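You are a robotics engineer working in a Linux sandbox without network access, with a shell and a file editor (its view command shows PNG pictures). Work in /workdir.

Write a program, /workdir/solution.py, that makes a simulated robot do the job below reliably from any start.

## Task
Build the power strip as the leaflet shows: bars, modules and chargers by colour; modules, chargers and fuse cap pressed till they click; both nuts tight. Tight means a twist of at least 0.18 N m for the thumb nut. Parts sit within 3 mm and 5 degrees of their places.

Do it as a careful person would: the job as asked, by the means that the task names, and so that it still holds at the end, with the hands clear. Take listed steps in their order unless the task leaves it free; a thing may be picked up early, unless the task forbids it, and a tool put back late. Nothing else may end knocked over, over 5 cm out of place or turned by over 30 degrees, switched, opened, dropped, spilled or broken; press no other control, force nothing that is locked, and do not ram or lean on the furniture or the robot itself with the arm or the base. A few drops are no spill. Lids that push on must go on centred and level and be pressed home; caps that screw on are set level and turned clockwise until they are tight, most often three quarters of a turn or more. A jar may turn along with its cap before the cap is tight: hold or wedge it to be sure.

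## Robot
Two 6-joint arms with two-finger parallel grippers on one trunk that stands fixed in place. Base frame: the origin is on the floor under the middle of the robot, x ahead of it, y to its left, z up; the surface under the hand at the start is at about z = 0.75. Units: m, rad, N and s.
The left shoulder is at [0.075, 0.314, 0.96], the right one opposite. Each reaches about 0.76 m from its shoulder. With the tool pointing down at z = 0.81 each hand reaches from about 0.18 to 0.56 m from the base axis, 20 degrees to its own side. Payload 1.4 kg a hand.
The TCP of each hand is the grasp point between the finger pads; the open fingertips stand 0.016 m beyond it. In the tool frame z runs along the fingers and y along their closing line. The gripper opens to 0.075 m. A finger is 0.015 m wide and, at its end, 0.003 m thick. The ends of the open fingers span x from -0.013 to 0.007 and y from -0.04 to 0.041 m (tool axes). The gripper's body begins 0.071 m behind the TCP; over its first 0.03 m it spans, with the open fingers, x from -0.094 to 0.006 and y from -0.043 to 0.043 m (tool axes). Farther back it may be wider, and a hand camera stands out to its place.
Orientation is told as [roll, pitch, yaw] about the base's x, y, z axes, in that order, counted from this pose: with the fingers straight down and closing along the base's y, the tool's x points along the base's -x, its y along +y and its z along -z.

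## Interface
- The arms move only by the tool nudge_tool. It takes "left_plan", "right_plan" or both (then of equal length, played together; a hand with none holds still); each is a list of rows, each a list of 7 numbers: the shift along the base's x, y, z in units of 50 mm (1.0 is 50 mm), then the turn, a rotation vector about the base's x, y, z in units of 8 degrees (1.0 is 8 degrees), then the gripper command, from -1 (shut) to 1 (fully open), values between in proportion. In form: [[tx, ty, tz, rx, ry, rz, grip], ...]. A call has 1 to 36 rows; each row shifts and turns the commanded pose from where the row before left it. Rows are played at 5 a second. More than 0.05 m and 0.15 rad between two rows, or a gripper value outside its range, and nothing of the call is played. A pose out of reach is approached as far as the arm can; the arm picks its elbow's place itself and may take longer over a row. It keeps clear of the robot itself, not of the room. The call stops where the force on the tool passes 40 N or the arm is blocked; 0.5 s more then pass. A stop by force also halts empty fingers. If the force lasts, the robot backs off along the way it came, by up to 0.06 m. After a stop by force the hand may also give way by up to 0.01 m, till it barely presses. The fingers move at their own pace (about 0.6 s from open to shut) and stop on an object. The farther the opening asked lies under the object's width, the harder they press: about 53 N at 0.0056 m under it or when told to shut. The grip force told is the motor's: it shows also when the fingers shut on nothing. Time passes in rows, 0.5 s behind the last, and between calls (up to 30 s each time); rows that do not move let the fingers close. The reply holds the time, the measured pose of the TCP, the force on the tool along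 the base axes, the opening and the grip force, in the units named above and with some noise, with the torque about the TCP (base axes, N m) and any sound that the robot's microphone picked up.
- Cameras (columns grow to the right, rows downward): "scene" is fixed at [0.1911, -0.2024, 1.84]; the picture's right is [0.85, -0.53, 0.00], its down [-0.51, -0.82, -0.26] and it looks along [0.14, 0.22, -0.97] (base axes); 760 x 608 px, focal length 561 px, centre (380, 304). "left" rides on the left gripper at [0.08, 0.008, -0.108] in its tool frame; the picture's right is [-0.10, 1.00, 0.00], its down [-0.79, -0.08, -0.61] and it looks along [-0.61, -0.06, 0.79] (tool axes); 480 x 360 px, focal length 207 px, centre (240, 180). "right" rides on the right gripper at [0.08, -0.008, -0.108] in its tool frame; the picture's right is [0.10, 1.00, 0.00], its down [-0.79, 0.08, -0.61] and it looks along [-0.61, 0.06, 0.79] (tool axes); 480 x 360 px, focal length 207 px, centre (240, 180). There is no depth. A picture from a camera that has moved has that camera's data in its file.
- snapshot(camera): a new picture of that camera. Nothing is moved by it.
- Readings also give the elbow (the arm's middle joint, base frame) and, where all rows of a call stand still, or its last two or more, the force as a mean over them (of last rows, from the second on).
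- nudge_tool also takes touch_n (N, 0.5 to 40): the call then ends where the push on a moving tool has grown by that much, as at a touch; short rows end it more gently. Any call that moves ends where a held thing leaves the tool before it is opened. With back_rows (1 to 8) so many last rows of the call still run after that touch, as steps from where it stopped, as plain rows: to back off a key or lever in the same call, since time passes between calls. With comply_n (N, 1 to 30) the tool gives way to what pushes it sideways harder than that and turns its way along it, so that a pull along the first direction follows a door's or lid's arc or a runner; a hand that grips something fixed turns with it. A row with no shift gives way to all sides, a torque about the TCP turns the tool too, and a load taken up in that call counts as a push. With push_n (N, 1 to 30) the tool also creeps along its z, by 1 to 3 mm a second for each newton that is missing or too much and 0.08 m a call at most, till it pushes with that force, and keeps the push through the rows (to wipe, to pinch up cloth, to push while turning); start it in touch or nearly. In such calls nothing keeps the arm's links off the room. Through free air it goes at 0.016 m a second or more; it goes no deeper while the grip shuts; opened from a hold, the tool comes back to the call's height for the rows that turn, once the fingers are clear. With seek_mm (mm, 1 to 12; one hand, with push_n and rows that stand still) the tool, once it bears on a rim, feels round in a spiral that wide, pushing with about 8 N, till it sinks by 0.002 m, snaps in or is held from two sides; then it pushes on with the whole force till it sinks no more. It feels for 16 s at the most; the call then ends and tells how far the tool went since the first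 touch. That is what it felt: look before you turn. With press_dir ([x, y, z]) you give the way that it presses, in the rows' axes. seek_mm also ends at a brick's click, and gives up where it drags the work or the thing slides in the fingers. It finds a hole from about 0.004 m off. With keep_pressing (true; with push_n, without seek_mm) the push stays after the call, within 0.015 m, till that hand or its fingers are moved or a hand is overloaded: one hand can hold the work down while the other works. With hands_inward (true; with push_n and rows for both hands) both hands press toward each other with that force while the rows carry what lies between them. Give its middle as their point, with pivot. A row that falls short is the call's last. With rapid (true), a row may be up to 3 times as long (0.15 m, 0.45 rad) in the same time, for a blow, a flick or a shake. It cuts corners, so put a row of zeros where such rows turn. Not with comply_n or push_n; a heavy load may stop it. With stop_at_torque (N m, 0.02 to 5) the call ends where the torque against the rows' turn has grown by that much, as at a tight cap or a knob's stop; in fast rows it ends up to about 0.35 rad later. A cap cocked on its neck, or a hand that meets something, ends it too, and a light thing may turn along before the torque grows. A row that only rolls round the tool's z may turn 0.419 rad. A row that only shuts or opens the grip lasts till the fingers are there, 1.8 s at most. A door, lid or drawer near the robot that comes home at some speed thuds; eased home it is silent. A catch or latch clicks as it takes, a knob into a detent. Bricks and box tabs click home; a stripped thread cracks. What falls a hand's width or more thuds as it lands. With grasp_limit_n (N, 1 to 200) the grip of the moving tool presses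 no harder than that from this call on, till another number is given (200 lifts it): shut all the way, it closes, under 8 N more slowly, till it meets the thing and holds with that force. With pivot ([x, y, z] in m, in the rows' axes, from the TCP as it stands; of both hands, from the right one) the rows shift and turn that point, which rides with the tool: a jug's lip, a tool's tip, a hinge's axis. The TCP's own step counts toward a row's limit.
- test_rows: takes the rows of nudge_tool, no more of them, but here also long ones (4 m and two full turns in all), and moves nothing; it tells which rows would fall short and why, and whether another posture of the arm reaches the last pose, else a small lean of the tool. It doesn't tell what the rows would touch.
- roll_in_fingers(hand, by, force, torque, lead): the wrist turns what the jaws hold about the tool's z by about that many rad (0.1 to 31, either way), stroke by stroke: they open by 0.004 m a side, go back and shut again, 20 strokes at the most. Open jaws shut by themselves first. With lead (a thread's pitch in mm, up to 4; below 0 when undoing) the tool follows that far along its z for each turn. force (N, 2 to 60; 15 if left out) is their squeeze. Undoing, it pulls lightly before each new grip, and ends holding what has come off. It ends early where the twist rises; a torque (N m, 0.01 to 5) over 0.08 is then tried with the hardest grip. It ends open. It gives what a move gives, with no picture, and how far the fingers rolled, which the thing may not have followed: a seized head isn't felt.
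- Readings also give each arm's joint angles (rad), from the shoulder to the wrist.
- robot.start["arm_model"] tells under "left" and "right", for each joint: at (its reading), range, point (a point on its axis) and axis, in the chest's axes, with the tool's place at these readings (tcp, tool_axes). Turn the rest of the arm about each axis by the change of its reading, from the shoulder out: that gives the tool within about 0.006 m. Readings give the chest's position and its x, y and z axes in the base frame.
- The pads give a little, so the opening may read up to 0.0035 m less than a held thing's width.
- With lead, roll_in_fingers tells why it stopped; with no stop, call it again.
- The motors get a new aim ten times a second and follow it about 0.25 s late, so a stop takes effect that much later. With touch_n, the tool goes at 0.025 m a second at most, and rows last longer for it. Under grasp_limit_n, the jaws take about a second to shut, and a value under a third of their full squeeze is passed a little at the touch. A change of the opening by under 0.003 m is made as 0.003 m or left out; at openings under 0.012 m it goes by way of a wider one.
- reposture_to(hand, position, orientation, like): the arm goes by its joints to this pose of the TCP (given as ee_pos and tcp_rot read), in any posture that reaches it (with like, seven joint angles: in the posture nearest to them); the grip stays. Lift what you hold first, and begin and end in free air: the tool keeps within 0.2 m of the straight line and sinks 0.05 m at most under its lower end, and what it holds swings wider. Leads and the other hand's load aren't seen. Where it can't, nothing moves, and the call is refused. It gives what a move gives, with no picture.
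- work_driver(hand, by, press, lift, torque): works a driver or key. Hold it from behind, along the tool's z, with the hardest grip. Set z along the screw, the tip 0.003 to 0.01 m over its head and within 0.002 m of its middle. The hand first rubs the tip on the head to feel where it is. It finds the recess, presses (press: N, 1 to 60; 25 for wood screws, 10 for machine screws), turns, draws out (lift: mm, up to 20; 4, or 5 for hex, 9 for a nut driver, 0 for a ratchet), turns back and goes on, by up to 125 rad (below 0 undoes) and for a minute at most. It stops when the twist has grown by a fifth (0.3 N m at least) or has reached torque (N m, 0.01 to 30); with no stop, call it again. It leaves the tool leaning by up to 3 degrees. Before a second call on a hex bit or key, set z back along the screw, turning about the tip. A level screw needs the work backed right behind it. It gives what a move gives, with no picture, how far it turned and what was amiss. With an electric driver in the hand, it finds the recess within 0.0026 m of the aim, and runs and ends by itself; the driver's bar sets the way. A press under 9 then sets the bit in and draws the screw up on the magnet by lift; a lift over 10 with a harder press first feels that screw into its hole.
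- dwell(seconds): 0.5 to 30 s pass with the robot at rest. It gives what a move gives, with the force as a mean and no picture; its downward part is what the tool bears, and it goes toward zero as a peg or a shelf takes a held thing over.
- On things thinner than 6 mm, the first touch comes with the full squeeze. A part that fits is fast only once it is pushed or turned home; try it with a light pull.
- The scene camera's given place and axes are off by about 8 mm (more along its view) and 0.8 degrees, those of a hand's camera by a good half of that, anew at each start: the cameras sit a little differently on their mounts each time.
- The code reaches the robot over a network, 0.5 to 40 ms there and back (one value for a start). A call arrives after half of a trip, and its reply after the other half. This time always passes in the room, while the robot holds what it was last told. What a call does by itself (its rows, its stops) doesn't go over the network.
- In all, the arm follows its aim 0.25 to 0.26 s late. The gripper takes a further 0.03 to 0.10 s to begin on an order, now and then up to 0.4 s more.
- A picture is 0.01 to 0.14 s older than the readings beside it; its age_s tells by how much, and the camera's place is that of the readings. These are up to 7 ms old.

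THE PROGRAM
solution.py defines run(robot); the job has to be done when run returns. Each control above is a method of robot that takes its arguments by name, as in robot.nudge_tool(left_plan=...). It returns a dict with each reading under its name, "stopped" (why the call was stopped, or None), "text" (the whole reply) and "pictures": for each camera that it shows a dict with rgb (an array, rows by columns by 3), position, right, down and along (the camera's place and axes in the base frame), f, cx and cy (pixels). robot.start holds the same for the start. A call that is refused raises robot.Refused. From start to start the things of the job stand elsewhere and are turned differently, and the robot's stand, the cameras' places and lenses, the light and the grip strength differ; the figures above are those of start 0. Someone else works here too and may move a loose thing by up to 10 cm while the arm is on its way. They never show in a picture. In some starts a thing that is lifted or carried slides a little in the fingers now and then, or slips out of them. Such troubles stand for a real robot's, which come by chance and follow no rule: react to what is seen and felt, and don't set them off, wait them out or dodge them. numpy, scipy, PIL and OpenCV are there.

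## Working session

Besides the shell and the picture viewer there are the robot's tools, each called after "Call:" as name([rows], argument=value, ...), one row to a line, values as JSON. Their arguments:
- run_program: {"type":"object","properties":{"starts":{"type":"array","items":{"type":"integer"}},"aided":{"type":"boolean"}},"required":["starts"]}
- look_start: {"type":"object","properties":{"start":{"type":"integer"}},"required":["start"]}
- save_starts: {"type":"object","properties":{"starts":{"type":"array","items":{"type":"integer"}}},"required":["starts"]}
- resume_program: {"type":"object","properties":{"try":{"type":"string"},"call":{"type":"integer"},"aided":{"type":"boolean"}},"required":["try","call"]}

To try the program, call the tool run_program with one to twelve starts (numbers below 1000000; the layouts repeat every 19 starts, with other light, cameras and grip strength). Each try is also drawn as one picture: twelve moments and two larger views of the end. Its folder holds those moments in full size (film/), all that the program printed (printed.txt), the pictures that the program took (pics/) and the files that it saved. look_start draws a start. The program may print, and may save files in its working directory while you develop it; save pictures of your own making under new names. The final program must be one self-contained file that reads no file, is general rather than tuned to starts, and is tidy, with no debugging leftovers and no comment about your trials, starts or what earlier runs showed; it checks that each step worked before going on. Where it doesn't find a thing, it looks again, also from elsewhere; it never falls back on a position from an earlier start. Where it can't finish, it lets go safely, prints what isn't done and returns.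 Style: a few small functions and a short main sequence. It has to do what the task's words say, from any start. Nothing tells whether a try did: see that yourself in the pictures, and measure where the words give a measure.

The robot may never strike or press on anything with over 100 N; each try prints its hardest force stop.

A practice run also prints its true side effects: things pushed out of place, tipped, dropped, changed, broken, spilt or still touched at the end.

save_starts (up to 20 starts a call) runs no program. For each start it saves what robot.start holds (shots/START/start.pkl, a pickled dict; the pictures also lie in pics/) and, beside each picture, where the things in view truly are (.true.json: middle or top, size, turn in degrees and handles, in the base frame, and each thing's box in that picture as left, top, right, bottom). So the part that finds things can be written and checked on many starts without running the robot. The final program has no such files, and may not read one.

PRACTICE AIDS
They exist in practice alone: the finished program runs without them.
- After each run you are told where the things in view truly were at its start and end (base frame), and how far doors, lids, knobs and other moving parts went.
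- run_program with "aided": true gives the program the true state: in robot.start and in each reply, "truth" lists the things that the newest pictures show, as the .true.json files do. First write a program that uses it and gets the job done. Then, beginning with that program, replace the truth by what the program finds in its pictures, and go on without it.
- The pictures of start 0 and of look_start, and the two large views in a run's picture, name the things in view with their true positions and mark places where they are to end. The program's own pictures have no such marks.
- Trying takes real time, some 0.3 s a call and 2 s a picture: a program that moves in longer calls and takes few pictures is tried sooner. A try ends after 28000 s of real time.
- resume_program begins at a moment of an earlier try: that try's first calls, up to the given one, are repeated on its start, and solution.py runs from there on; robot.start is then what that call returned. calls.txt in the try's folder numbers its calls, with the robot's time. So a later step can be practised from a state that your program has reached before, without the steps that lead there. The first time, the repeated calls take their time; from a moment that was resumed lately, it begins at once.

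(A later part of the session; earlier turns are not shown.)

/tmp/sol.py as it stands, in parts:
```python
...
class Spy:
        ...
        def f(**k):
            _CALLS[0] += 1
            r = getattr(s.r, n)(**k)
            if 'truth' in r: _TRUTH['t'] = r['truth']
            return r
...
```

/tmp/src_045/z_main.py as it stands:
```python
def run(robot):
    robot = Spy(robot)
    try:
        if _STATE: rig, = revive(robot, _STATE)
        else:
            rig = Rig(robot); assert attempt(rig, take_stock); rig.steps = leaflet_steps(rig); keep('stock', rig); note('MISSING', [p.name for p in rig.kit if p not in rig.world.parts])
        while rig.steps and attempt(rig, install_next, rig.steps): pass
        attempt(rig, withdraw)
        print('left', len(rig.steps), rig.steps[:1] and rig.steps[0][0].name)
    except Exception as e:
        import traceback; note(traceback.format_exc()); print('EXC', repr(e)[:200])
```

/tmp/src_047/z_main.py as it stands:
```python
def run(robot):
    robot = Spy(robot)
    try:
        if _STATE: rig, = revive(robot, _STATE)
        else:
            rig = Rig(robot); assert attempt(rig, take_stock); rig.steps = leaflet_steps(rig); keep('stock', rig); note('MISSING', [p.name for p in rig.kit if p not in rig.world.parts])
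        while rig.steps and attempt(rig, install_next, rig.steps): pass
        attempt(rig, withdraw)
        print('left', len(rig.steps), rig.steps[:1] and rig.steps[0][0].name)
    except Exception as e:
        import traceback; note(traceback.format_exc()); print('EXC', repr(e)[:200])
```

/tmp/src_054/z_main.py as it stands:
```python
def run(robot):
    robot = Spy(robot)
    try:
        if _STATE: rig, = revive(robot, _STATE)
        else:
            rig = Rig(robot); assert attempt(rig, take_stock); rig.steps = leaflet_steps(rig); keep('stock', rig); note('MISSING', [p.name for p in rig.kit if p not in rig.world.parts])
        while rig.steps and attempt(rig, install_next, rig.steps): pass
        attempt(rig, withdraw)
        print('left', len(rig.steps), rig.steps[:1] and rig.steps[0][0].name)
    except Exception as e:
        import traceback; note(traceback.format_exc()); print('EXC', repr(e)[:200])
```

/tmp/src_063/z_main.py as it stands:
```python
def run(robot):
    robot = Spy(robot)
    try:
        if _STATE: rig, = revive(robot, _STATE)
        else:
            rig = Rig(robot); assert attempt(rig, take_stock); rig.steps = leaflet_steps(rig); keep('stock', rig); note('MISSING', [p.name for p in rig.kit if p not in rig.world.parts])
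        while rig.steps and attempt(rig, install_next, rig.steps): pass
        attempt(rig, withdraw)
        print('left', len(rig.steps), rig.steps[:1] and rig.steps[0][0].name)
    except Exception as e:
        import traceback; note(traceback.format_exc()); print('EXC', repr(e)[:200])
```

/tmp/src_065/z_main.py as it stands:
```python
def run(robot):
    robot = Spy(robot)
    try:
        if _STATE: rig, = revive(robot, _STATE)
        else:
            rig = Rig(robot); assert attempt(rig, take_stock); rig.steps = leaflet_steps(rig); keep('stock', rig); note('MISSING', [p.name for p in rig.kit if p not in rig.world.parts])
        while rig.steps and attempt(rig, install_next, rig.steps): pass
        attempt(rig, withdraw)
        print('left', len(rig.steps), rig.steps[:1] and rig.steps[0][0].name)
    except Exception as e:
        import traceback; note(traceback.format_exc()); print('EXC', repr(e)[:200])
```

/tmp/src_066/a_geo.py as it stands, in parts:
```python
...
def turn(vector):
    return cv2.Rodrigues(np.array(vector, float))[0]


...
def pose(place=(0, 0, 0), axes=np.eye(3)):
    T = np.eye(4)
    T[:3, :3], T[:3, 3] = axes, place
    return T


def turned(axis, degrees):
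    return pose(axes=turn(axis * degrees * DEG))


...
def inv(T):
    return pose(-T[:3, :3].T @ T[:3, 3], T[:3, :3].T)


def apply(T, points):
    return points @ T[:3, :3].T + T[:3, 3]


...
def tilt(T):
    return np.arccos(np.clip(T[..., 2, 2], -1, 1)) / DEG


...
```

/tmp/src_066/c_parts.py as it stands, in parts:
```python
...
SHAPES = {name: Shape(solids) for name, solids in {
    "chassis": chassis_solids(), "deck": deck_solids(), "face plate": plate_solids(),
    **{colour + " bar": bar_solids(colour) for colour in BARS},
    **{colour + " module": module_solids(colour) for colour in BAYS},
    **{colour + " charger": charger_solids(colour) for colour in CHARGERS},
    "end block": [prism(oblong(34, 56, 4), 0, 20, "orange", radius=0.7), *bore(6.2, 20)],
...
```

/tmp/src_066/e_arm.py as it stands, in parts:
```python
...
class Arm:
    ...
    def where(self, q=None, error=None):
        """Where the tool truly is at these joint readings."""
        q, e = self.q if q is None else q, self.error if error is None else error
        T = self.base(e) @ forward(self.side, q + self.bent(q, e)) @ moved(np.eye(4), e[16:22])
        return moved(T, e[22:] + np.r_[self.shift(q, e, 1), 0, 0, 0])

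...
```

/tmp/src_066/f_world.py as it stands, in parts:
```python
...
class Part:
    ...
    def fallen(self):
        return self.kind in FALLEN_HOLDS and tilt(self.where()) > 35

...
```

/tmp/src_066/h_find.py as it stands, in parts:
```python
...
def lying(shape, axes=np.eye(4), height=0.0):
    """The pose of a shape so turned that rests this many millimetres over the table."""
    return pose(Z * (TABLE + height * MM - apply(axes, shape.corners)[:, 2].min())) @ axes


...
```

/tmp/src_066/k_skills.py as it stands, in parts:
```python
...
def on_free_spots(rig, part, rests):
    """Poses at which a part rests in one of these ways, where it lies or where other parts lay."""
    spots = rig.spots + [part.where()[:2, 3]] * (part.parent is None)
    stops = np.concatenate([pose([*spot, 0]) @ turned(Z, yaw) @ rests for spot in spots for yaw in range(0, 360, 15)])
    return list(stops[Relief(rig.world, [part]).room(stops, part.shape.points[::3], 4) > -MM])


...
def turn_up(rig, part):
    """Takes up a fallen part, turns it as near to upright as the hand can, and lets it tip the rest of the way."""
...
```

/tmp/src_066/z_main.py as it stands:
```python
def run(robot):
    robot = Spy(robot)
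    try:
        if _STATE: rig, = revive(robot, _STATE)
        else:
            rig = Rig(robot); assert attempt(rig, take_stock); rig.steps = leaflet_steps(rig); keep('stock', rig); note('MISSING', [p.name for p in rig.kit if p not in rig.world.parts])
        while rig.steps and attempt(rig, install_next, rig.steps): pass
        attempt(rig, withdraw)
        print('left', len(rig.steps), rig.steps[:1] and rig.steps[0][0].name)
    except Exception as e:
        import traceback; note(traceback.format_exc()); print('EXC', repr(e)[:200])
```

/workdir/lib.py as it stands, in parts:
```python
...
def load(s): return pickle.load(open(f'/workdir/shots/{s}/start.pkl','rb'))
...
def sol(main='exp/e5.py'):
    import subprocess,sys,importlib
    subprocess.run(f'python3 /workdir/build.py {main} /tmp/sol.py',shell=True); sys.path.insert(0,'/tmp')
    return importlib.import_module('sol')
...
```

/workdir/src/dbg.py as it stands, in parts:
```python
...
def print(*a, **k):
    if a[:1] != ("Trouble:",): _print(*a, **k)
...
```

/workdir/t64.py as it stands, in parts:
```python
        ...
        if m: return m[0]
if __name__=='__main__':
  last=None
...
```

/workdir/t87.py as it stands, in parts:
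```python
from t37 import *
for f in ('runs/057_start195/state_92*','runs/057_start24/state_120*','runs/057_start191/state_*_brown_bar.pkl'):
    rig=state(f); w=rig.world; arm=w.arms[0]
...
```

```bash
cd /workdir && for s in 57 58 59 63 64 66 68 71 74; do echo "== $s"; ./st 071_start$s 'DROP fuse [0-9]' 400 '^see|shot|route|KEEP|discover|miss|^#' 150 | awk '/FAILED/{exit} {print}' | awk '!/^guess/ || $NF>0.42' | head -14; done
```

```text
== 57
DROP fuse 7 16 [405.2 332.5 817. ] on chassis [-211.5 30. 67. ] 0.0
 TRUE fuse est [405.3 332.5 833. ] 67.8 true {[0.41, 0.394, 0.781], 'yaw': 9.0, 'tilt': 90}
 TRUE fuse est [405.3 332.5 833. ] 67.8 true {[0.41, 0.394, 0.781], 'yaw': 9.0, 'tilt': 90}
TROUBLE fuse: dropped 
guess fuse [445. 220. 753.] [0. 0. 1.] 0.4216
guess fuse [437.5 412.5 753. ] [0. 0. 1.] 0.4575
guess fuse [452.5 240. 753.1] [-1. 0. 0.] 0.4249
guess fuse [455.3 208.1 753.1] [-1. 0. 0.] 0.4264
guess fuse [457.5 207.5 753.1] [-1. 0. 0.] 0.4264
guess fuse [451.9 239. 753.1] [-1. 0. 0.] 0.4299
guess fuse [445. 407.5 753.1] [-1. 0. 0.] 0.4407
guess fuse [447.8 375.6 753.1] [-1. 0. 0.] 0.4377
guess fuse [445. 377.5 753.1] [-1. 0. 0.] 0.4382
guess fuse [446.4 409.5 753.1] [-1. 0. 0.] 0.4437
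== 58
DROP fuse 3 11 [556.8 214.3 820.3] on chassis [-239.5 29.5 70.4] 0.0
 TRUE fuse est [556.9 214.3 836.3] 86.5 true {[0.555, 0.271, 0.794], 'yaw': -90.0, 'tilt': 0}
 TRUE fuse est [556.9 214.3 836.3] 86.5 true {[0.555, 0.271, 0.794], 'yaw': -90.0, 'tilt': 0}
TROUBLE fuse: dropped 
guess fuse [595. 80. 753.] [0. 0. 1.] 0.4577
guess fuse [597.5 262.5 753.1] [-1. 0. 0.] 0.4236
guess fuse [600.3 230.6 753.1] [-1. 0. 0.] 0.4287
guess fuse [597.5 230. 753.1] [-1. 0. 0.] 0.4248
guess fuse [598.9 262. 753.1] [-1. 0. 0.] 0.423
guess fuse [402.5 112.5 753.1] [-1. 0. 0.] 0.5423
guess fuse [404.5 110. 753.1] [-1. 0. 0.] 0.5293
guess fuse [597.5 270. 753.1] [-1. 0. 0.] 0.4292
guess fuse [405.9 111.8 761.1] [-1. -0. 0.] 0.6979
TROUBLE fuse: no hand can bring it to its place 
== 59
DROP fuse 7 15 [411.4 182.7 819.9] on chassis [-211.7 28. 69.9] 0.0
 TRUE fuse est [411.2 182.5 835.9] 74.7 true {[0.441, 0.281, 0.753], 'yaw': -33.0, 'tilt': 90}
 TRUE fuse est [411.2 182.5 835.9] 74.7 true {[0.441, 0.281, 0.753], 'yaw': -33.0, 'tilt': 90}
TROUBLE fuse: dropped 
guess fuse [460. 60. 753.1] [-1. 0. 0.] 0.4274
guess fuse [454.4 91.5 753.1] [-1. 0. 0.] 0.4443
guess fuse [457.5 92.5 753.1] [-1. 0. 0.] 0.4342
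guess fuse [460.3 60.6 753.1] [-1. 0. 0.] 0.4264
guess fuse [230. 115. 753.1] [-1. 0. 0.] 0.458
guess fuse [198.3 110.8 753.1] [-1. 0. 0.] 0.5079
TROUBLE fuse: no hand can bring it to its place 
guess fuse holder [237.5 45. 750. ] [0. 0. 1.] 0.5441
way fuse 6.0216 [(0, 49, 17)] 24 3
TROUBLE fuse: it is not where it was 
== 63
DROP fuse 9 15 [448.1 208.5 846.7] on chassis [-180.8 22. 96.8] 0.0
 TRUE fuse est [448.2 208.4 862.7] 60.5 true None
 TRUE fuse est [448.2 208.4 862.7] 60.5 true None
TROUBLE fuse: dropped 
guess fuse [298.3 158.3 753.1] [-1. 0. 0.] 0.5492
guess fuse [297.5 160. 753.1] [-1. 0. 0.] 0.5288
guess fuse [502.5 147.5 753.1] [-1. 0. 0.] 0.4661
guess fuse [505.3 115.6 753.1] [-1. 0. 0.] 0.4945
guess fuse [332.5 132.5 753.1] [-1. 0. 0.] 0.5962
guess fuse [300.8 128.3 753.1] [-1. 0. 0.] 0.5536
guess fuse [326.8 127.4 752.2] [-1. 0. -0.] 0.6936
TROUBLE fuse: no hand can bring it to its place 
guess fuse holder [445. 365. 750.] [0. 0. 1.] 0.899
way fuse 6.0053 [(0, 329, 12)] 24 2
== 64
DROP fuse 7 32 [422.1 303.3 802.9] on chassis [234. -112.9 53. ] 0.0
 TRUE fuse est [422.2 303.1 818.9] 72.6 true {[0.374, 0.326, 0.753], 'yaw': 2.0, 'tilt': 90}
 TRUE fuse est [422.2 303.1 818.9] 72.6 true {[0.374, 0.326, 0.753], 'yaw': 2.0, 'tilt': 90}
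TROUBLE fuse: dropped 
guess fuse [367.5 335. 753. ] [0. 0. 1.] 0.4598
guess fuse [347.5 332.5 753. ] [0. 0. 1.] 0.5081
TROUBLE fuse: no hand can bring it to its place 
guess fuse holder [350. 410. 750.] [0. 0. 1.] 0.9077
guess fuse holder [240. 160. 750.] [0. 0. 1.] 0.4532
way fuse 6.2309 [(0, 471, 19)] 24 2
TROUBLE fuse: it is not where it was 
guess fuse [377.5 345. 753.1] [-1. 0. 0.] 0.4324
guess fuse [347.4 334.1 753.1] [-1. 0. 0.] 0.4237
guess fuse [210. 472.5 753. ] [0. 0. 1.] 0.5051
== 66
DROP fuse 9 12 [477.5 172.5 834.2] on chassis [-142.2 7.1 84.2] 0.0
 TRUE fuse est [477.6 172.3 850.2] 65.5 true {[0.494, 0.265, 0.753], 'yaw': -175.0, 'tilt': 90}
 TRUE fuse est [477.6 172.3 850.2] 65.5 true {[0.494, 0.265, 0.753], 'yaw': -175.0, 'tilt': 90}
TROUBLE fuse: dropped 
guess fuse [330. 115. 753.] [0. 0. 1.] 0.7523
guess fuse [477.5 302.5 753.1] [-1. 0. 0.] 0.4913
guess fuse [485.8 333.4 753.1] [-1. 0. 0.] 0.4796
guess fuse [355. 120. 753.1] [-1. 0. 0.] 0.5049
guess fuse [387. 120. 753.1] [-1. 0. 0.] 0.5363
guess fuse [385. 122.5 753.1] [-1. 0. 0.] 0.4907
guess fuse [353.3 118.3 753.1] [-1. 0. 0.] 0.5922
guess fuse [335. 117.5 753.1] [-1. 0. 0.] 0.706
guess fuse [337.8 85.6 753.1] [-1. 0. 0.] 0.6795
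guess fuse [330. 115. 753.] [0. 0. 1.] 0.5811
== 68
DROP fuse 9 12 [489.1 116.8 836.6] on chassis [-143.5 9.4 86.6] 0.0
 TRUE fuse est [489.1 116.9 852.6] 79.6 true {[0.505, 0.172, 0.766], 'yaw': -101.0, 'tilt': 0}
 TRUE fuse est [489.1 116.9 852.6] 79.6 true {[0.505, 0.172, 0.766], 'yaw': -101.0, 'tilt': 0}
TROUBLE fuse: dropped 
guess fuse [555. 60. 753.1] [-1. 0. 0.] 0.4729
guess fuse [556.4 92. 753.1] [-1. 0. 0.] 0.4467
guess fuse [552.5 92.5 753.1] [-1. 0. 0.] 0.4446
guess fuse [555.3 60.6 753.1] [-1. 0. 0.] 0.4796
guess fuse [375. -140. 753.1] [-1. 0. 0.] 0.5026
guess fuse [343.3 -144.2 753.1] [-1. 0. 0.] 0.5326
guess fuse [555. 60. 753.1] [-1. 0. 0.] 0.4761
guess fuse [556.4 92. 753.1] [-1. 0. 0.] 0.4591
guess fuse [552.5 92.5 753.1] [-1. 0. 0.] 0.4497
guess fuse [555.3 60.6 753.1] [-1. 0. 0.] 0.4796
== 71
DROP fuse 3 14 [459.4 189.5 806.1] on chassis [-264.6 35.3 56.2] 0.0
 TRUE fuse est [459.5 189.5 822.1] 82.5 true {[0.481, 0.231, 0.753], 'yaw': -92.0, 'tilt': 90}
 TRUE fuse est [459.5 189.5 822.1] 82.5 true {[0.481, 0.231, 0.753], 'yaw': -92.0, 'tilt': 90}
TROUBLE fuse: dropped 
guess fuse [465. 240. 753.1] [-1. 0. 0.] 0.4904
guess fuse [468.5 239. 749.6] [-1. -0. 0.] 0.4345
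guess fuse [297.5 70. 753.1] [-1. 0. 0.] 0.4489
guess fuse [265.8 65.8 753.1] [-1. 0. 0.] 0.4748
guess fuse [260. 335. 753.] [0. 0. 1.] 0.4903
guess fuse [297.5 70. 753.1] [-1. 0. 0.] 0.4377
guess fuse [265.8 65.8 753.1] [-1. 0. 0.] 0.4319
guess fuse [275. 360. 753.1] [-1. 0. 0.] 0.4725
TROUBLE fuse: no hand can bring it to its place 
guess fuse holder [385. 242.5 750. ] [0. 0. 1.] 0.5152
== 74
DROP fuse 9 15 [401.4 108.3 850.2] on chassis [-183.7 25.8 100.2] 0.0
 TRUE fuse est [401.4 108.3 866.2] 71.5 true {[0.44, 0.142, 0.753], 'yaw': -154.0, 'tilt': 90}
 TRUE fuse est [401.4 108.3 866.2] 71.5 true {[0.44, 0.142, 0.753], 'yaw': -154.0, 'tilt': 90}
TROUBLE fuse: dropped 
guess fuse [445. 215. 753.1] [-1. 0. 0.] 0.4246
guess fuse [447.8 183.1 753.1] [-1. 0. 0.] 0.4219
guess fuse [446.4 214.5 753.1] [-1. 0. 0.] 0.4246
guess fuse [220. 22.5 753.1] [-1. 0. 0.] 0.4637
guess fuse [251.2 29.4 753.1] [-1. 0. 0.] 0.6725
guess fuse [250. 27.5 753.1] [-1. 0. 0.] 0.6803
guess fuse [218.3 23.3 753.1] [-1. 0. 0.] 0.4554
guess fuse [260. 355. 753.1] [-1. 0. 0.] 0.47
guess fuse [222.5 112.5 753.1] [-1. 0. 0.] 0.4793
guess fuse [230. -75. 753.1] [-1. 0. 0.] 0.5425
```

```bash
cd /workdir && for d in runs/0{34,36,38,39,42,45,47,54,63,65,66,67}_*; do f=$d/printed.txt; grep -h "^Trouble" $f | awk -F: '{print $2":"$3}' | awk -v d=${d#runs/} -F: '!s[$1]++{print d, $0}'; done | grep -v "not where it was" | sed 's/_start/_/' | column -c 200 | head -60; ls -d runs/0{34,36,38,39,42,45,47,54,63,65,66,67}_* | wc -l; grep -l -i "left the tool\|leaves the tool\|has left" runs/0{34,36,38,39,42,45,47,54,63,65}_*/log.txt | wc -l;  grep -h -i -m1 "left the\|leaves the tool\|has left" runs/045_*/log.txt | head -3 | cut -c1-300
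```

```text
120
23
#257 286.4 r 20  at [453.5 -92.5 868.8] lag [ 0.1 -0.1  0.2] F [-0.7 -0.6 -0.1] w 0.0 stopped in row 16 (right hand): the held thing left the tool; the commanded pose is now the measured one
#653 726.4 r 7  at [ 286.2 -402.1  801.8] lag [-0.1  0.2 -0.3] F [0.1 0.2 0.2] w 0.0 stopped in row 7 (right hand): the held thing left the tool; the commanded pose is now the measured one
#337 393.6 l 14  at [287.6 248.7 827.1] lag [ 0.3  0.  -0.3] F [-0.1  0.4  0.2] w 0.0 stopped in row 7 (left hand): the held thing left the tool; the commanded pose is now the measured onebash: column: command not found
```

```bash
cd /workdir && cat pv.py; cat sh.py; for s in 59 66 71 74; do ./st 071_start$s 'DROP fuse [0-9]' 40 '^see|route|KEEP|discover|miss|guess|TRUE' 100 | grep shot | head -9 | tr '\n' ';'; echo; done; ls runs/071_start59/pics | sed -n '1,8p'; sed -n '1,60p' src/dbg.py
```

```text
import sys,glob,cv2,numpy as np,os
d='runs/'+sys.argv[1]; ims=[]
for n in sys.argv[2:]:
    for f in sorted(glob.glob(d+'/pics/%03d_*.png'%int(n))):
        im=cv2.imread(f); im=(255*(im/255.)**0.75).astype(np.uint8); cv2.putText(im,os.path.basename(f),(4,354),0,.6,(0,255,255),2); ims.append(im)
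while len(ims)%3: ims.append(ims[0]*0)
cv2.imwrite('v/a.png',np.vstack([np.hstack(ims[i:i+3]) for i in range(0,len(ims),3)]))
#!/usr/bin/env python3
# sh.py run idx... [-s scale] [-c x0,y0,x1,y1] [-f (fit first)] [-n (no overlay)]
from lib import *
import sys,argparse,glob
ap=argparse.ArgumentParser(); ap.add_argument('run'); ap.add_argument('idx',nargs='+',type=int); ap.add_argument('-s',type=float,default=2); ap.add_argument('-c',default='0,0,480,360'); ap.add_argument('-f',action='store_true'); ap.add_argument('-n',action='store_true'); ap.add_argument('-k',type=int,default=2)
a=ap.parse_args(); S=sol(); S.note=lambda *x:print(*[(y/S.doubt(1,1)) if isinstance(y,np.ndarray) and y.shape==(6,) else y for y in x])
run=glob.glob('runs/'+a.run+'*')[0][5:]
sh=shots(run); x0,y0,x1,y1=map(int,a.c.split(',')); ims=[]
for i in a.idx:
    d=sh[i]; w,arm,v=world_of(S,d,run)
    if a.f:
        class R: world=w; view=staticmethod(lambda arm:v); chassis=w.parts[0]
        S.look(R,arm)
    im=cv2.warpAffine(d['pic']['rgb'],np.float32([[a.s,0,-x0*a.s],[0,a.s,-y0*a.s]]),(int((x1-x0)*a.s),int((y1-y0)*a.s)),flags=cv2.INTER_CUBIC)
    C=arm.where()@arm.mount
    for p in [] if a.n else w.parts:
        L=S.inv(C)@p.where(); e=S.visible_edges(v,p.shape,L,w.scene(C,p))
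        if not len(e.points): continue
        o,wt,_=e.offsets(L,1.5)
        for u,ok in zip((v.pixels(S.apply(L,e.points))-[x0,y0])*a.s,(wt>0)&(abs(o)<.9)): cv2.circle(im,tuple(np.round(u*8).astype(int)),5,(0,255,255) if ok else (255,0,255),-1,cv2.LINE_AA,3)
    cv2.putText(im,'%d #%d'%(i%len(sh),d['call']),(4,14),0,.5,(255,255,0))
    ims.append(im)
save('a.png',montage(ims,min(a.k,len(ims))))
#1289 shot 491 left;#1293 shot 492 left;#1295 shot 493 left;#1297 shot 494 left;#1299 shot 495 left;#1301 shot 496 left;#1303 shot 497 left;#1305 shot 498 left;#1308 shot 499 right;
#1033 shot 394 left;#1037 shot 395 left;#1039 shot 396 left;#1041 shot 397 left;#1043 shot 398 left;#1045 shot 399 left;#1047 shot 400 left;#1049 shot 401 left;#1052 shot 402 right;
#341 shot 156 left;#345 shot 157 left;#347 shot 158 left;#349 shot 159 left;#351 shot 160 left;#353 shot 161 left;#355 shot 162 left;#357 shot 163 left;#360 shot 164 right;
#297 shot 140 left;#302 shot 141 right;#305 shot 142 left;#307 shot 143 left;#309 shot 144 left;#311 shot 145 left;#313 shot 146 left;#315 shot 147 left;#318 shot 148 right;
000_left.json
000_left.png
000_right.json
000_right.png
000_scene.json
000_scene.png
005_left.json
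005_left.png
import pickle, copy
_LOG = []
_TW = []
_SHOTS = []
np.set_printoptions(precision=1, suppress=True, linewidth=200)
_print = print
def print(*a, **k):
    if a[:1] != ("Trouble:",): _print(*a, **k)
def note(*a):
    if not _LOG: _LOG.append(open('log.txt', 'w'))
    a = [(x / doubt(1, 1)) if isinstance(x, np.ndarray) and x.shape == (6,) else round(float(x), 4) if isinstance(x, (float, np.floating)) else x for x in a]
    print(*a, file=_LOG[0], flush=True)
_CALLS = [0]
_TRUTH = {}
class Spy:
    def __init__(s, r): s.r = r; s.start = r.start; s.Refused = r.Refused
    def __getattr__(s, n):
        def f(**k):
            _CALLS[0] += 1
            r = getattr(s.r, n)(**k)
            if 'truth' in r: _TRUTH['t'] = r['truth']
            return r
        return f
def played(arm, rows, options, reply):
    extra = [l for l in reply['text'].split('\n') if not l.startswith(('left_', 'right_', 'chest', 'clock', 'left joints', 'right joints'))]
    note('#%d' % _CALLS[0], reply['clock'], arm.name[0], len(rows), options or '', 'at', arm.where()[:3, 3] * 1e3, 'lag', gap(arm.aim, arm.reading)[:3] * 1e3, 'F', arm.force, 'w', arm.width * 1e3, *(['felt', gap(arm.felt_aim(), arm.aim)] if size(gap(arm.felt_aim(), arm.aim)[:3]) > 0.009 else []), *extra)
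def shot(rig, arm, picture):
    w = rig.world
    _SHOTS.append(dict(call=_CALLS[0], arm=arm.name, pic={**picture, 'rgb': cv2.imencode('.png', picture['rgb'])[1]}, truth=_TRUTH.get('t'), cov=w.cov.astype(np.float64),
        arms=[{k: copy.copy(v) if k != 'held' else (w.parts.index(v) if v else None) for k, v in a.__dict__.items()} for a in w.arms],
        parts=[dict(name=p.name, local=p.local.copy(), slot=p.slot, parent=None if p.parent is None else (w.arms + w.parts).index(p.parent)) for p in w.parts]))
    note('#%d' % _CALLS[0], 'shot', len(_SHOTS) - 1, arm.name)
    with open('shots.pkl', 'ab') as f: pickle.dump(_SHOTS[-1], f)
    _SHOTS[-1] = None


import io, base64
class _P(pickle.Pickler):
    def persistent_id(s, o):
        if isinstance(o, type) and globals().get(o.__name__) is o and o.__module__ == World.__module__: return ('g', o.__name__)
        if o is SHADED_BAR: return ('g', 'SHADED_BAR')
        if o is FALLEN_FUSE: return ('g', 'FALLEN_FUSE')
        if isinstance(o, Shape): return ('s', [k for k, v in SHAPES.items() if v is o][0])
        if isinstance(o, Spy): return ('r', 0)
def keep(name, *state):
    with open('state_%d_%s.pkl' % (_CALLS[0], name.replace(' ', '_')), 'wb') as f: _P(f).dump((_CALLS[0], state))
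    import resource; note('KEEP', _CALLS[0], name, 'RSS', resource.getrusage(resource.RUSAGE_SELF).ru_maxrss // 1024, 'cpu', round(time.process_time()))
def revive(robot, data):
    class U(pickle.Unpickler):
        def persistent_load(s, p): return globals()[p[1]] if p[0] == 'g' else SHAPES[p[1]] if p[0] == 's' else robot
    _CALLS[0], state = U(io.BytesIO(data)).load()
    return state
_NM = {'strip chassis': 'chassis', 'module deck': 'deck', 'fuse module': 'black module', 'lamp module': 'grey module', 'usb module': 'green module', 'cartridge fuse': 'fuse'}
def _nm(n): return _NM.get(n, n.replace(' bus', '').replace(' socket', '').replace(' test', ''))
def told(part):
    c = apply(part.where(), (part.shape.low + part.shape.high) / 2)
    m = sorted([t for t in _TRUTH.get('t') or [] if _nm(t['name']) == part.name], key=lambda t: size(c - t['centre']))
    note('  TRUE', part.name, 'est', c * 1e3, round(heading(part.where()[:3, 0]), 1), 'true', {k: v for k, v in m[0].items() if k not in ('name', 'box')} if m else None)

_DROP = {}
```

```bash
cd /workdir && for f in runs/0{2,3}*/log.txt runs/0{42,45,47,54,63,65}_*/log.txt; do awk -v f=$f '/===== install/{p=$3" "$4} /held thing left/{print f, p, $2, $4}' $f; done | sed 's/runs\///; s/\/log.txt//' | tr '\n' ';'; echo; python3 pv.py 071_start66 1036 1037 1038 1039 1040 1041 1042 1043 1044 1045 1046 1047
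```

```text
032_start64  195.0 7;032_start64  245.6 2;032_start64  261.8 7;034_start83 green bar 193.7 7;034_start83 green bar 228.0 7;034_start83 green bar 265.3 7;034_start83 green bar 298.6 7;034_start83 green bar 334.3 7;034_start83 green bar 369.2 7;034_start86 green bar 183.2 2;036_start102 green bar 198.8 7;036_start102 green bar 237.8 7;036_start102 green bar 279.5 7;036_start102 green bar 316.1 7;036_start102 green bar 353.4 7;036_start102 green bar 392.8 7;036_start98 end block 845.3 21;036_start99 blue bar 258.5 16;036_start99 red charger 1980.0 44;038_start116 red module 473.6 30;039_start136 green bar 197.4 53;039_start140 brown bar 156.9 3;042_start199 deck  284.9 17;045_start204 deck  286.4 20;045_start204 end block 815.5 47;045_start205 end block 726.4 7;045_start207 white module 393.6 14;045_start208 red module 446.0 7;047_start212 blue bar 257.5 53;047_start216 green bar 198.3 7;047_start216 green bar 234.5 7;047_start216 green bar 275.2 7;047_start216 green bar 311.6 7;047_start216 green bar 347.7 7;047_start216 green bar 394.9 7;047_start216 green bar 433.5 7;054_start229 green bar 182.7 14;063_start231 white module 459.6 35;063_start231 end block 800.3 7;063_start234 white module 437.7 7;063_start236 end block 687.9 28;063_start236 end block 760.3 16;063_start236 end block 841.6 42;065_start261 grey module 367.7 32;065_start261 green module 648.7 24;065_start262 white module 412.3 19;065_start262 white module 481.9 35;065_start262 white module 557.4 27;065_start263 blue module 529.4 7;065_start267 white charger 1682.2 35;awk: fatal: cannot open file `runs/02*/log.txt' for reading: No such file or directory
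```

View /workdir/v/a.png

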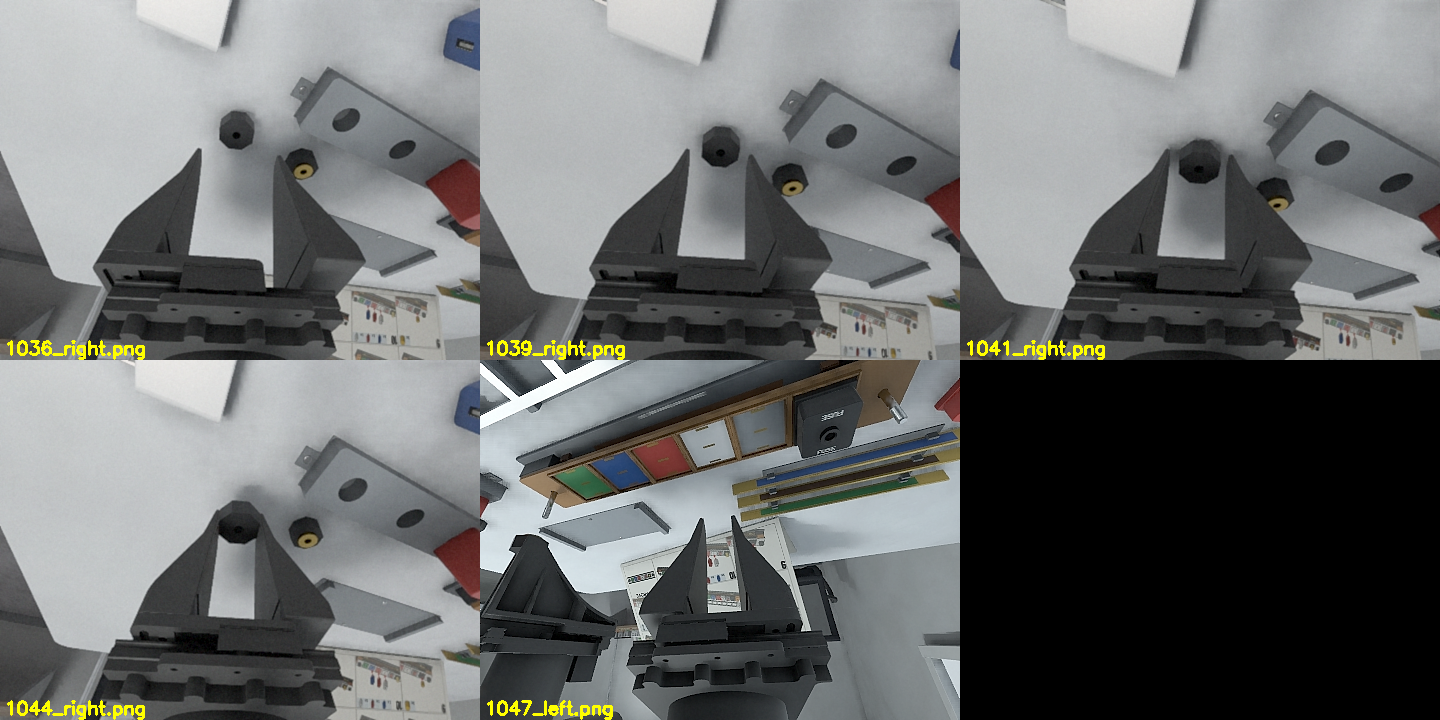

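```bash
cd /workdir && cat lib.py | head -60; cat build.py; cat ed.py; sed -n 1,200p src/a_geo.py | grep -A4 "^def \(tilt\|disc\|apply_each\|many_moved\|heading\)"; nproc
```

```text
import pickle, json, numpy as np, cv2
def load(s): return pickle.load(open(f'/workdir/shots/{s}/start.pkl','rb'))
def truth(s):
    T={}
    for c in ('scene','left','right'):
        for t in json.load(open(f'/workdir/shots/{s}/pics/000_{c}.true.json'))['things']:
            T[(t['name'],tuple(t['centre']))]=t
    return list(T.values())
def proj(p,P):
    d=np.asarray(P,float)-p['position']
    z=d@p['along']
    return np.stack([p['cx']+p['f']*(d@p['right'])/z,p['cy']+p['f']*(d@p['down'])/z],-1)
def ortho(p,x0,x1,y0,y1,z,res):
    xs=np.arange(x1,x0,-res); ys=np.arange(y1,y0,-res)
    Y,X=np.meshgrid(ys,xs)
    uv=proj(p,np.stack([X,Y,np.full_like(X,z)],-1)).astype(np.float32)
    return cv2.remap(p['rgb'],uv[...,0]-.5,uv[...,1]-.5,cv2.INTER_CUBIC)
def save(n,im): cv2.imwrite('/workdir/v/'+n,np.ascontiguousarray(im[...,::-1]) if im.ndim==3 else im)
def readpic(path):
    p=json.load(open(path.replace('.png','.json')))
    p={k:(np.array(v) if isinstance(v,list) else v) for k,v in p.items()}
    p['rgb']=cv2.imread(path)[...,::-1].copy()
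    return p
def montage(ims,cols):
    h=max(i.shape[0] for i in ims); w=max(i.shape[1] for i in ims)
    rows=(len(ims)+cols-1)//cols
    M=np.zeros((rows*h,cols*w,3),np.uint8)
    for k,i in enumerate(ims):
        M[k//cols*h:k//cols*h+i.shape[0],k%cols*w:k%cols*w+i.shape[1]]=i
    return M
def shots(run):
    out=[]
    with open(f'/workdir/runs/{run}/shots.pkl','rb') as f:
        while True:
            try: d=pickle.load(f)
            except EOFError: break
            d['pic']['rgb']=cv2.imdecode(d['pic']['rgb'],1); out.append(d)
    return out
def sol(main='exp/e5.py'):
    import subprocess,sys,importlib
    subprocess.run(f'python3 /workdir/build.py {main} /tmp/sol.py',shell=True); sys.path.insert(0,'/tmp')
    return importlib.import_module('sol')
def world_of(S,d,run):
    """rebuild the world as it was when the shot was taken"""
    w=S.World(load(int(run.split('start')[1].split('_')[0])%19))
    w.parts=[S.Part(p['name']) for p in d['parts']]
    for a,s in zip(w.arms,d['arms']):
        a.__dict__.update(s); a.held=None if s['held'] is None else w.parts[s['held']]
    for p,s in zip(w.parts,d['parts']):
        p.local,p.slot,p.parent=s['local'],s['slot'],None if s['parent'] is None else (w.arms+w.parts)[s['parent']]
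    w.cov=d['cov']; arm=w.arms[d['arm']=='right']
    return w,arm,S.View(d['pic'],arm,w.postures())
def plot(rows,name='a.png',W=1500,H=150):
    ims=[]
    for label,ys in rows:
        ys=np.atleast_2d(np.array(ys,float)); im=np.full((H,W,3),255,np.uint8); lo,hi=np.nanmin(ys),np.nanmax(ys)
        for y,c in zip(ys,[(255,0,0),(0,150,0),(0,0,255),(0,0,0)]):
            P=np.int32(np.c_[np.linspace(5,W-5,len(y)),H-5-(y-lo)/(hi-lo+1e-12)*(H-10)]); cv2.polylines(im,[P],False,c,1,cv2.LINE_AA)
            for p in P: cv2.circle(im,tuple(p),2,c,-1)
        cv2.putText(im,'%s  %.2f..%.2f'%(label,lo,hi),(5,14),0,.5,(0,0,0)); im[-1]=0; ims.append(im)
#!/usr/bin/env python3
# build.py [main-file] [--final] [-o out]
import sys,glob,re
args=[a for a in sys.argv[1:] if not a.startswith('-')]
files=sorted(glob.glob('/workdir/src/[a-y]_*.py'))
body=''.join(open(f).read() for f in files)
main=open(args[0] if args else '/workdir/src/z_main.py').read()
if '--final' in sys.argv:
    out=''.join(l for l in (body+main).splitlines(True) if not l.rstrip().endswith('#D'))
else:
    st=[a[8:] for a in sys.argv if a.startswith('--state=')]
    import base64,zlib
    out=body+open('/workdir/src/dbg.py').read()+'import zlib\n_STATE=%s\n'%('zlib.decompress(base64.b64decode(%r))'%base64.b64encode(zlib.compress(open(glob.glob(st[0])[0],'rb').read())) if st else None)+main
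open(args[1] if len(args)>1 else '/workdir/solution.py','w').write(out)
import symtable,builtins
top=symtable.symtable(out,'s','exec'); known={s.get_name() for s in top.get_symbols() if s.is_assigned() or s.is_imported() or s.is_namespace()}|set(dir(builtins))
def walk(t):
    for s in t.get_symbols():
        if s.is_global() and s.is_referenced() and s.get_name() not in known: print('UNDEFINED',t.get_name(),s.get_name())
    for c in t.get_children(): walk(c)
walk(top)
def sub(f,a,b,n=1):
    f='/workdir/src/'+[x for x in __import__('os').listdir('/workdir/src') if x.startswith(f)][0]
    s=open(f).read(); assert a in s,(f,a); open(f,'w').write(s.replace(a,b) if n==0 else s.replace(a,b,n))
def between(f,a,z,b):
    f='/workdir/src/'+[x for x in __import__('os').listdir('/workdir/src') if x.startswith(f)][0]
    s=open(f).read(); i=s.index(a); j=s.index(z,i) if z else len(s); open(f,'w').write(s[:i]+b+s[j:])
def apply_each(poses, points):
    return points @ poses[:, :3, :3].transpose(0, 2, 1) + poses[:, None, :3, 3]


def moved(T, step):
--
def many_moved(T, steps):
    poses = np.tile(T, (len(steps), 1, 1))
    poses[:, :3, 3] += steps[:, :3]
    poses[:, :3, :3] = Rotation.from_rotvec(steps[:, 3:]).as_matrix() @ T[:3, :3]
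    return poses
--
def heading(v):
    return np.arctan2(v[1], v[0]) / DEG


def tilt(T):
    return np.arccos(np.clip(T[..., 2, 2], -1, 1)) / DEG


def cross_matrix(v):
2
```

```bash
cd /workdir && export OMP_NUM_THREADS=1 && cat > t100.py <<'EOF'
# offline: how does turn_up progress for fallen parts?
from lib import *
import sys,glob,time
S=sol('src/z_main.py'); S.note=lambda *a:None
def state(f):
    import io
    class U(pickle.Unpickler):
        def persistent_load(s,p): return getattr(S,p[1]) if p[0]=='g' else S.SHAPES[p[1]] if p[0]=='s' else None
    return U(open(f,'rb')).load()[1][0]
if __name__=='__main__':
  rng=np.random.default_rng(int(sys.argv[1]))
  def pick(rig,arm,part,taken,held,width):
    part.homes+=[part.where()]; part.parent,part.local=arm,S.inv(held); arm.held,arm.width=part,width
    pick.info='lean%3.0f w%2.0f'%(180-S.tilt(part.homes[-1]@taken),width*1e3)
  def set_down(rig,arm,T):
    part=arm.held; pick.info+=' ->lean%3.0f tilt%4.0f gap%2.0f'%(180-S.tilt(T@S.inv(part.local)),S.tilt(T),(S.apply(T,part.shape.corners)[:,2].min()-S.TABLE)*1e3)
    arm.held=None; part.parent=None
    t=S.tilt(T); goal=0 if t<(55 if part.kind=='nut' else 40) else 90 if t<130 else 180
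    ax=np.cross(S.Z,T[:3,2]); ax/=np.linalg.norm(ax)+1e-9
    R=S.turn(ax*(goal-t)*S.DEG)@T[:3,:3]
    part.local=S.pose([*T[:2,3],0])@S.lying(part.shape,S.pose(axes=R))
  S.pick,S.set_down,S.examine=pick,set_down,lambda *a:True
  for name in sys.argv[2:]:
   for k in range(8):
    run=rng.choice(glob.glob('runs/065_*')); 
    fs=sorted(glob.glob(run+'/state_*'),key=lambda f:int(f.split('state_')[1].split('_')[0]))
    i=[j for j,f in enumerate(fs) if 'over_'+name.replace(' ','_') in f][0]
    while 'trouble' in fs[i-1]: i-=1
    rig=state(fs[i-1]); part=[p for p in rig.kit if p.name==name][0]
    T=part.where(); ax=S.turned(S.Y,180) if k%2 else S.turned(S.Y,90)@S.turned(S.Z,22.5*(part.kind=='nut'))
    if part.kind=='block' and k%2: ax=S.turned(S.X,90)
    R=S.turned(S.Z,rng.uniform(0,360))@S.lying(part.shape,ax)
    part.local=S.pose([*(T[:2,3]-S.apply(R,part.shape.middle)[:2]),0])@R; part.homes=[T]
    print(name,run[-3:],(T[:2,3]*1e3).round(),'tilt',round(S.tilt(part.where())),end=': '); t0=time.time()
    for n in range(4):
        if not part.fallen(): print('OK',end=''); break
        try: S.turn_up(rig,part); print('['+pick.info+']',end=' ')
        except S.Trouble as e: print(e,end=''); break
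    print(' %.1fs'%(time.time()-t0))
EOF
python3 t100.py 0 "thumb nut" "fuse cap" "red module" "end block"
```

```text
thumb nut 265 [ 492. -253.] tilt 90: [lean 30 w26 ->lean 20 tilt  40 gap 0] OK 0.2s
thumb nut 261 [ 513. -558.] tilt 180: [lean 30 w26 ->lean 50 tilt 100 gap 0] [lean 30 w26 ->lean 15 tilt  45 gap 0] OK 0.8s
thumb nut 260 [ 280. -465.] tilt 90: [lean 20 w26 ->lean 50 tilt  20 gap 0] OK 0.3s
thumb nut 260 [ 280. -465.] tilt 180: [lean 30 w26 ->lean 50 tilt 100 gap 0] [lean 30 w26 ->lean 50 tilt  10 gap-0] OK 0.8s
thumb nut 266 [ 257. -281.] tilt 90: [lean 30 w26 ->lean 50 tilt  10 gap-0] OK 0.3s
thumb nut 261 [ 513. -558.] tilt 180: [lean 30 w26 ->lean 50 tilt 100 gap 0] [lean 30 w26 ->lean 15 tilt  45 gap 0] OK 0.8s
thumb nut 266 [ 257. -281.] tilt 90: [lean 30 w26 ->lean 50 tilt  10 gap-0] OK 0.3s
thumb nut 264 [ 455. -557.] tilt 180: [lean 30 w26 ->lean 50 tilt 100 gap 0] [lean 30 w26 ->lean 15 tilt  45 gap 0] OK 0.7s
fuse cap 259 [478. 425.] tilt 90: [lean  5 w20 ->lean 50 tilt  35 gap 0] OK 0.5s
fuse cap 265 [426. 392.] tilt 180: [lean 30 w20 ->lean 50 tilt 100 gap 0] [lean 30 w20 ->lean 45 tilt  15 gap 0] OK 0.9s
fuse cap 265 [426. 392.] tilt 90: [lean 30 w20 ->lean 45 tilt  15 gap 0] OK 0.4s
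fuse cap 263 [491. 555.] tilt 180: [lean 30 w20 ->lean 50 tilt 100 gap 0] [lean 25 w20 ->lean 50 tilt  15 gap 0] OK 1.0s
fuse cap 260 [284. 459.] tilt 90: [lean 30 w20 ->lean 45 tilt  15 gap 0] OK 0.6s
fuse cap 267 [716. 415.] tilt 180: [lean 50 w20 ->lean 30 tilt 100 gap 0] [lean 30 w20 ->lean 50 tilt  10 gap 0] OK 0.7s
fuse cap 260 [284. 459.] tilt 90: [lean 15 w20 ->lean 30 tilt  45 gap-0] [lean 20 w20 ->lean 30 tilt  80 gap 0] [lean 30 w20 ->lean 50 tilt  10 gap 0] OK 1.9s
fuse cap 263 [491. 555.] tilt 180: [lean 30 w20 ->lean 50 tilt 100 gap 0] [lean 25 w20 ->lean 50 tilt  15 gap 0] OK 1.0s
red module 267 [547. 259.] tilt 90: [lean 50 w44 ->lean 30 tilt  10 gap 0] OK 0.2s
red module 261 [451. 181.] tilt 180: [lean 35 w44 ->lean 55 tilt  90 gap 0] [lean 10 w44 ->lean 50 tilt  30 gap-0] OK 0.5s
red module 265 [537. 218.] tilt 90: [lean 30 w44 ->lean 35 tilt  25 gap-0] OK 0.2s
red module 264 [393. 180.] tilt 180: [lean 25 w44 ->lean 55 tilt 100 gap 0] [lean 30 w44 ->lean 50 tilt  10 gap 0] OK 0.5s
red module 265 [537. 218.] tilt 90: [lean 50 w44 ->lean 30 tilt  10 gap 0] OK 0.2s
red module 261 [451. 181.] tilt 180: [lean 30 w44 ->lean 55 tilt  95 gap 0] [lean 10 w44 ->lean 50 tilt  30 gap 0] OK 0.5s
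red module 266 [400. 381.] tilt 90: [lean 40 w44 ->lean 30 tilt  20 gap 0] OK 0.3s
red module 268 [399. 228.] tilt 180: [lean 50 w44 ->lean 35 tilt  95 gap 0] [lean 45 w44 ->lean 40 tilt  85 gap-0] [lean 45 w44 ->lean 40 tilt  85 gap-0] [lean 45 w44 ->lean 40 tilt  85 gap-0]  0.8s
end block 262 [ 289. -278.] tilt 90: [lean  5 w56 ->lean 45 tilt  50 gap-0] [lean 25 w56 ->lean 25 tilt  40 gap-0] [lean 25 w56 ->lean 25 tilt  40 gap-0] [lean 25 w56 ->lean 25 tilt  40 gap-0]  0.8s
end block 262 [ 289. -278.] tilt 90: [lean 30 w34 ->lean 45 tilt  15 gap 0] OK 0.2s
end block 266 [ 306. -353.] tilt 90: [lean  0 w56 ->lean 40 tilt  50 gap 0] [lean 25 w56 ->lean 50 tilt  15 gap 0] OK 0.5s
end block 259 [ 414. -514.] tilt 90: [lean 15 w34 ->lean 50 tilt  25 gap 0] OK 0.2s
end block 268 [ 328. -456.] tilt 90: [lean  0 w20 ->lean 40 tilt  90 gap 0] [lean 52 w34 ->lean 35 tilt  40 gap 0] [lean 15 w34 ->lean 40 tilt  65 gap 0] [lean 35 w34 ->lean 50 tilt   5 gap 0]  1.3s
end block 266 [ 306. -353.] tilt 90: [lean 30 w34 ->lean 50 tilt  10 gap 0] OK 0.2s
end block 259 [ 414. -514.] tilt 90: [lean 45 w56 ->lean 30 tilt  15 gap 0] OK 0.2s
end block 265 [ 409. -459.] tilt 90: [lean 50 w34 ->lean 30 tilt  10 gap 0] OK 0.1s
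```

```bash
cd /workdir && export OMP_NUM_THREADS=1 && cat > t101.py <<'EOF'
from t100 import *
for f in ('071_start58/state_360','071_start59/state_311','071_start63/state_*','071_start66/state_*','071_start68/state_*','071_start57/state_*'):
  for g in sorted(glob.glob('runs/'+f+'_trouble.pkl')):
    rig=state(g); part=[p for p in rig.world.parts if p.kind=='nut' and p.fallen()]
    if not part: continue
    part=part[0]; T=part.where(); arm=rig.arms[1]; part.parent,part.local=arm,S.inv(arm.where())@T
    st=np.array(S.on_free_spots(rig,part,[S.lying(part.shape)])); print(g,(T[:2,3]*1e3).round(),np.unique((st[:,:2,3]*1e3).round(),axis=0).tolist() if len(st) else None); break
EOF
python3 t101.py; python3 sh.py 071_start66 395 396 397 398 -n -s 1.6
```

```text
runs/071_start58/state_360_trouble.pkl [ 460. -401.] [[438.0, 310.0]]
runs/071_start59/state_311_trouble.pkl [ 415. -250.] [[246.0, 268.0]]
runs/071_start63/state_1057_trouble.pkl [ 484. -279.] [[353.0, 348.0]]
runs/071_start66/state_357_trouble.pkl [ 516. -312.] [[389.0, 354.0]]
runs/071_start68/state_1023_trouble.pkl [ 692. -223.] [[434.0, 331.0]]
runs/071_start57/state_1049_trouble.pkl [ 257. -280.] [[310.0, 492.0]]
```

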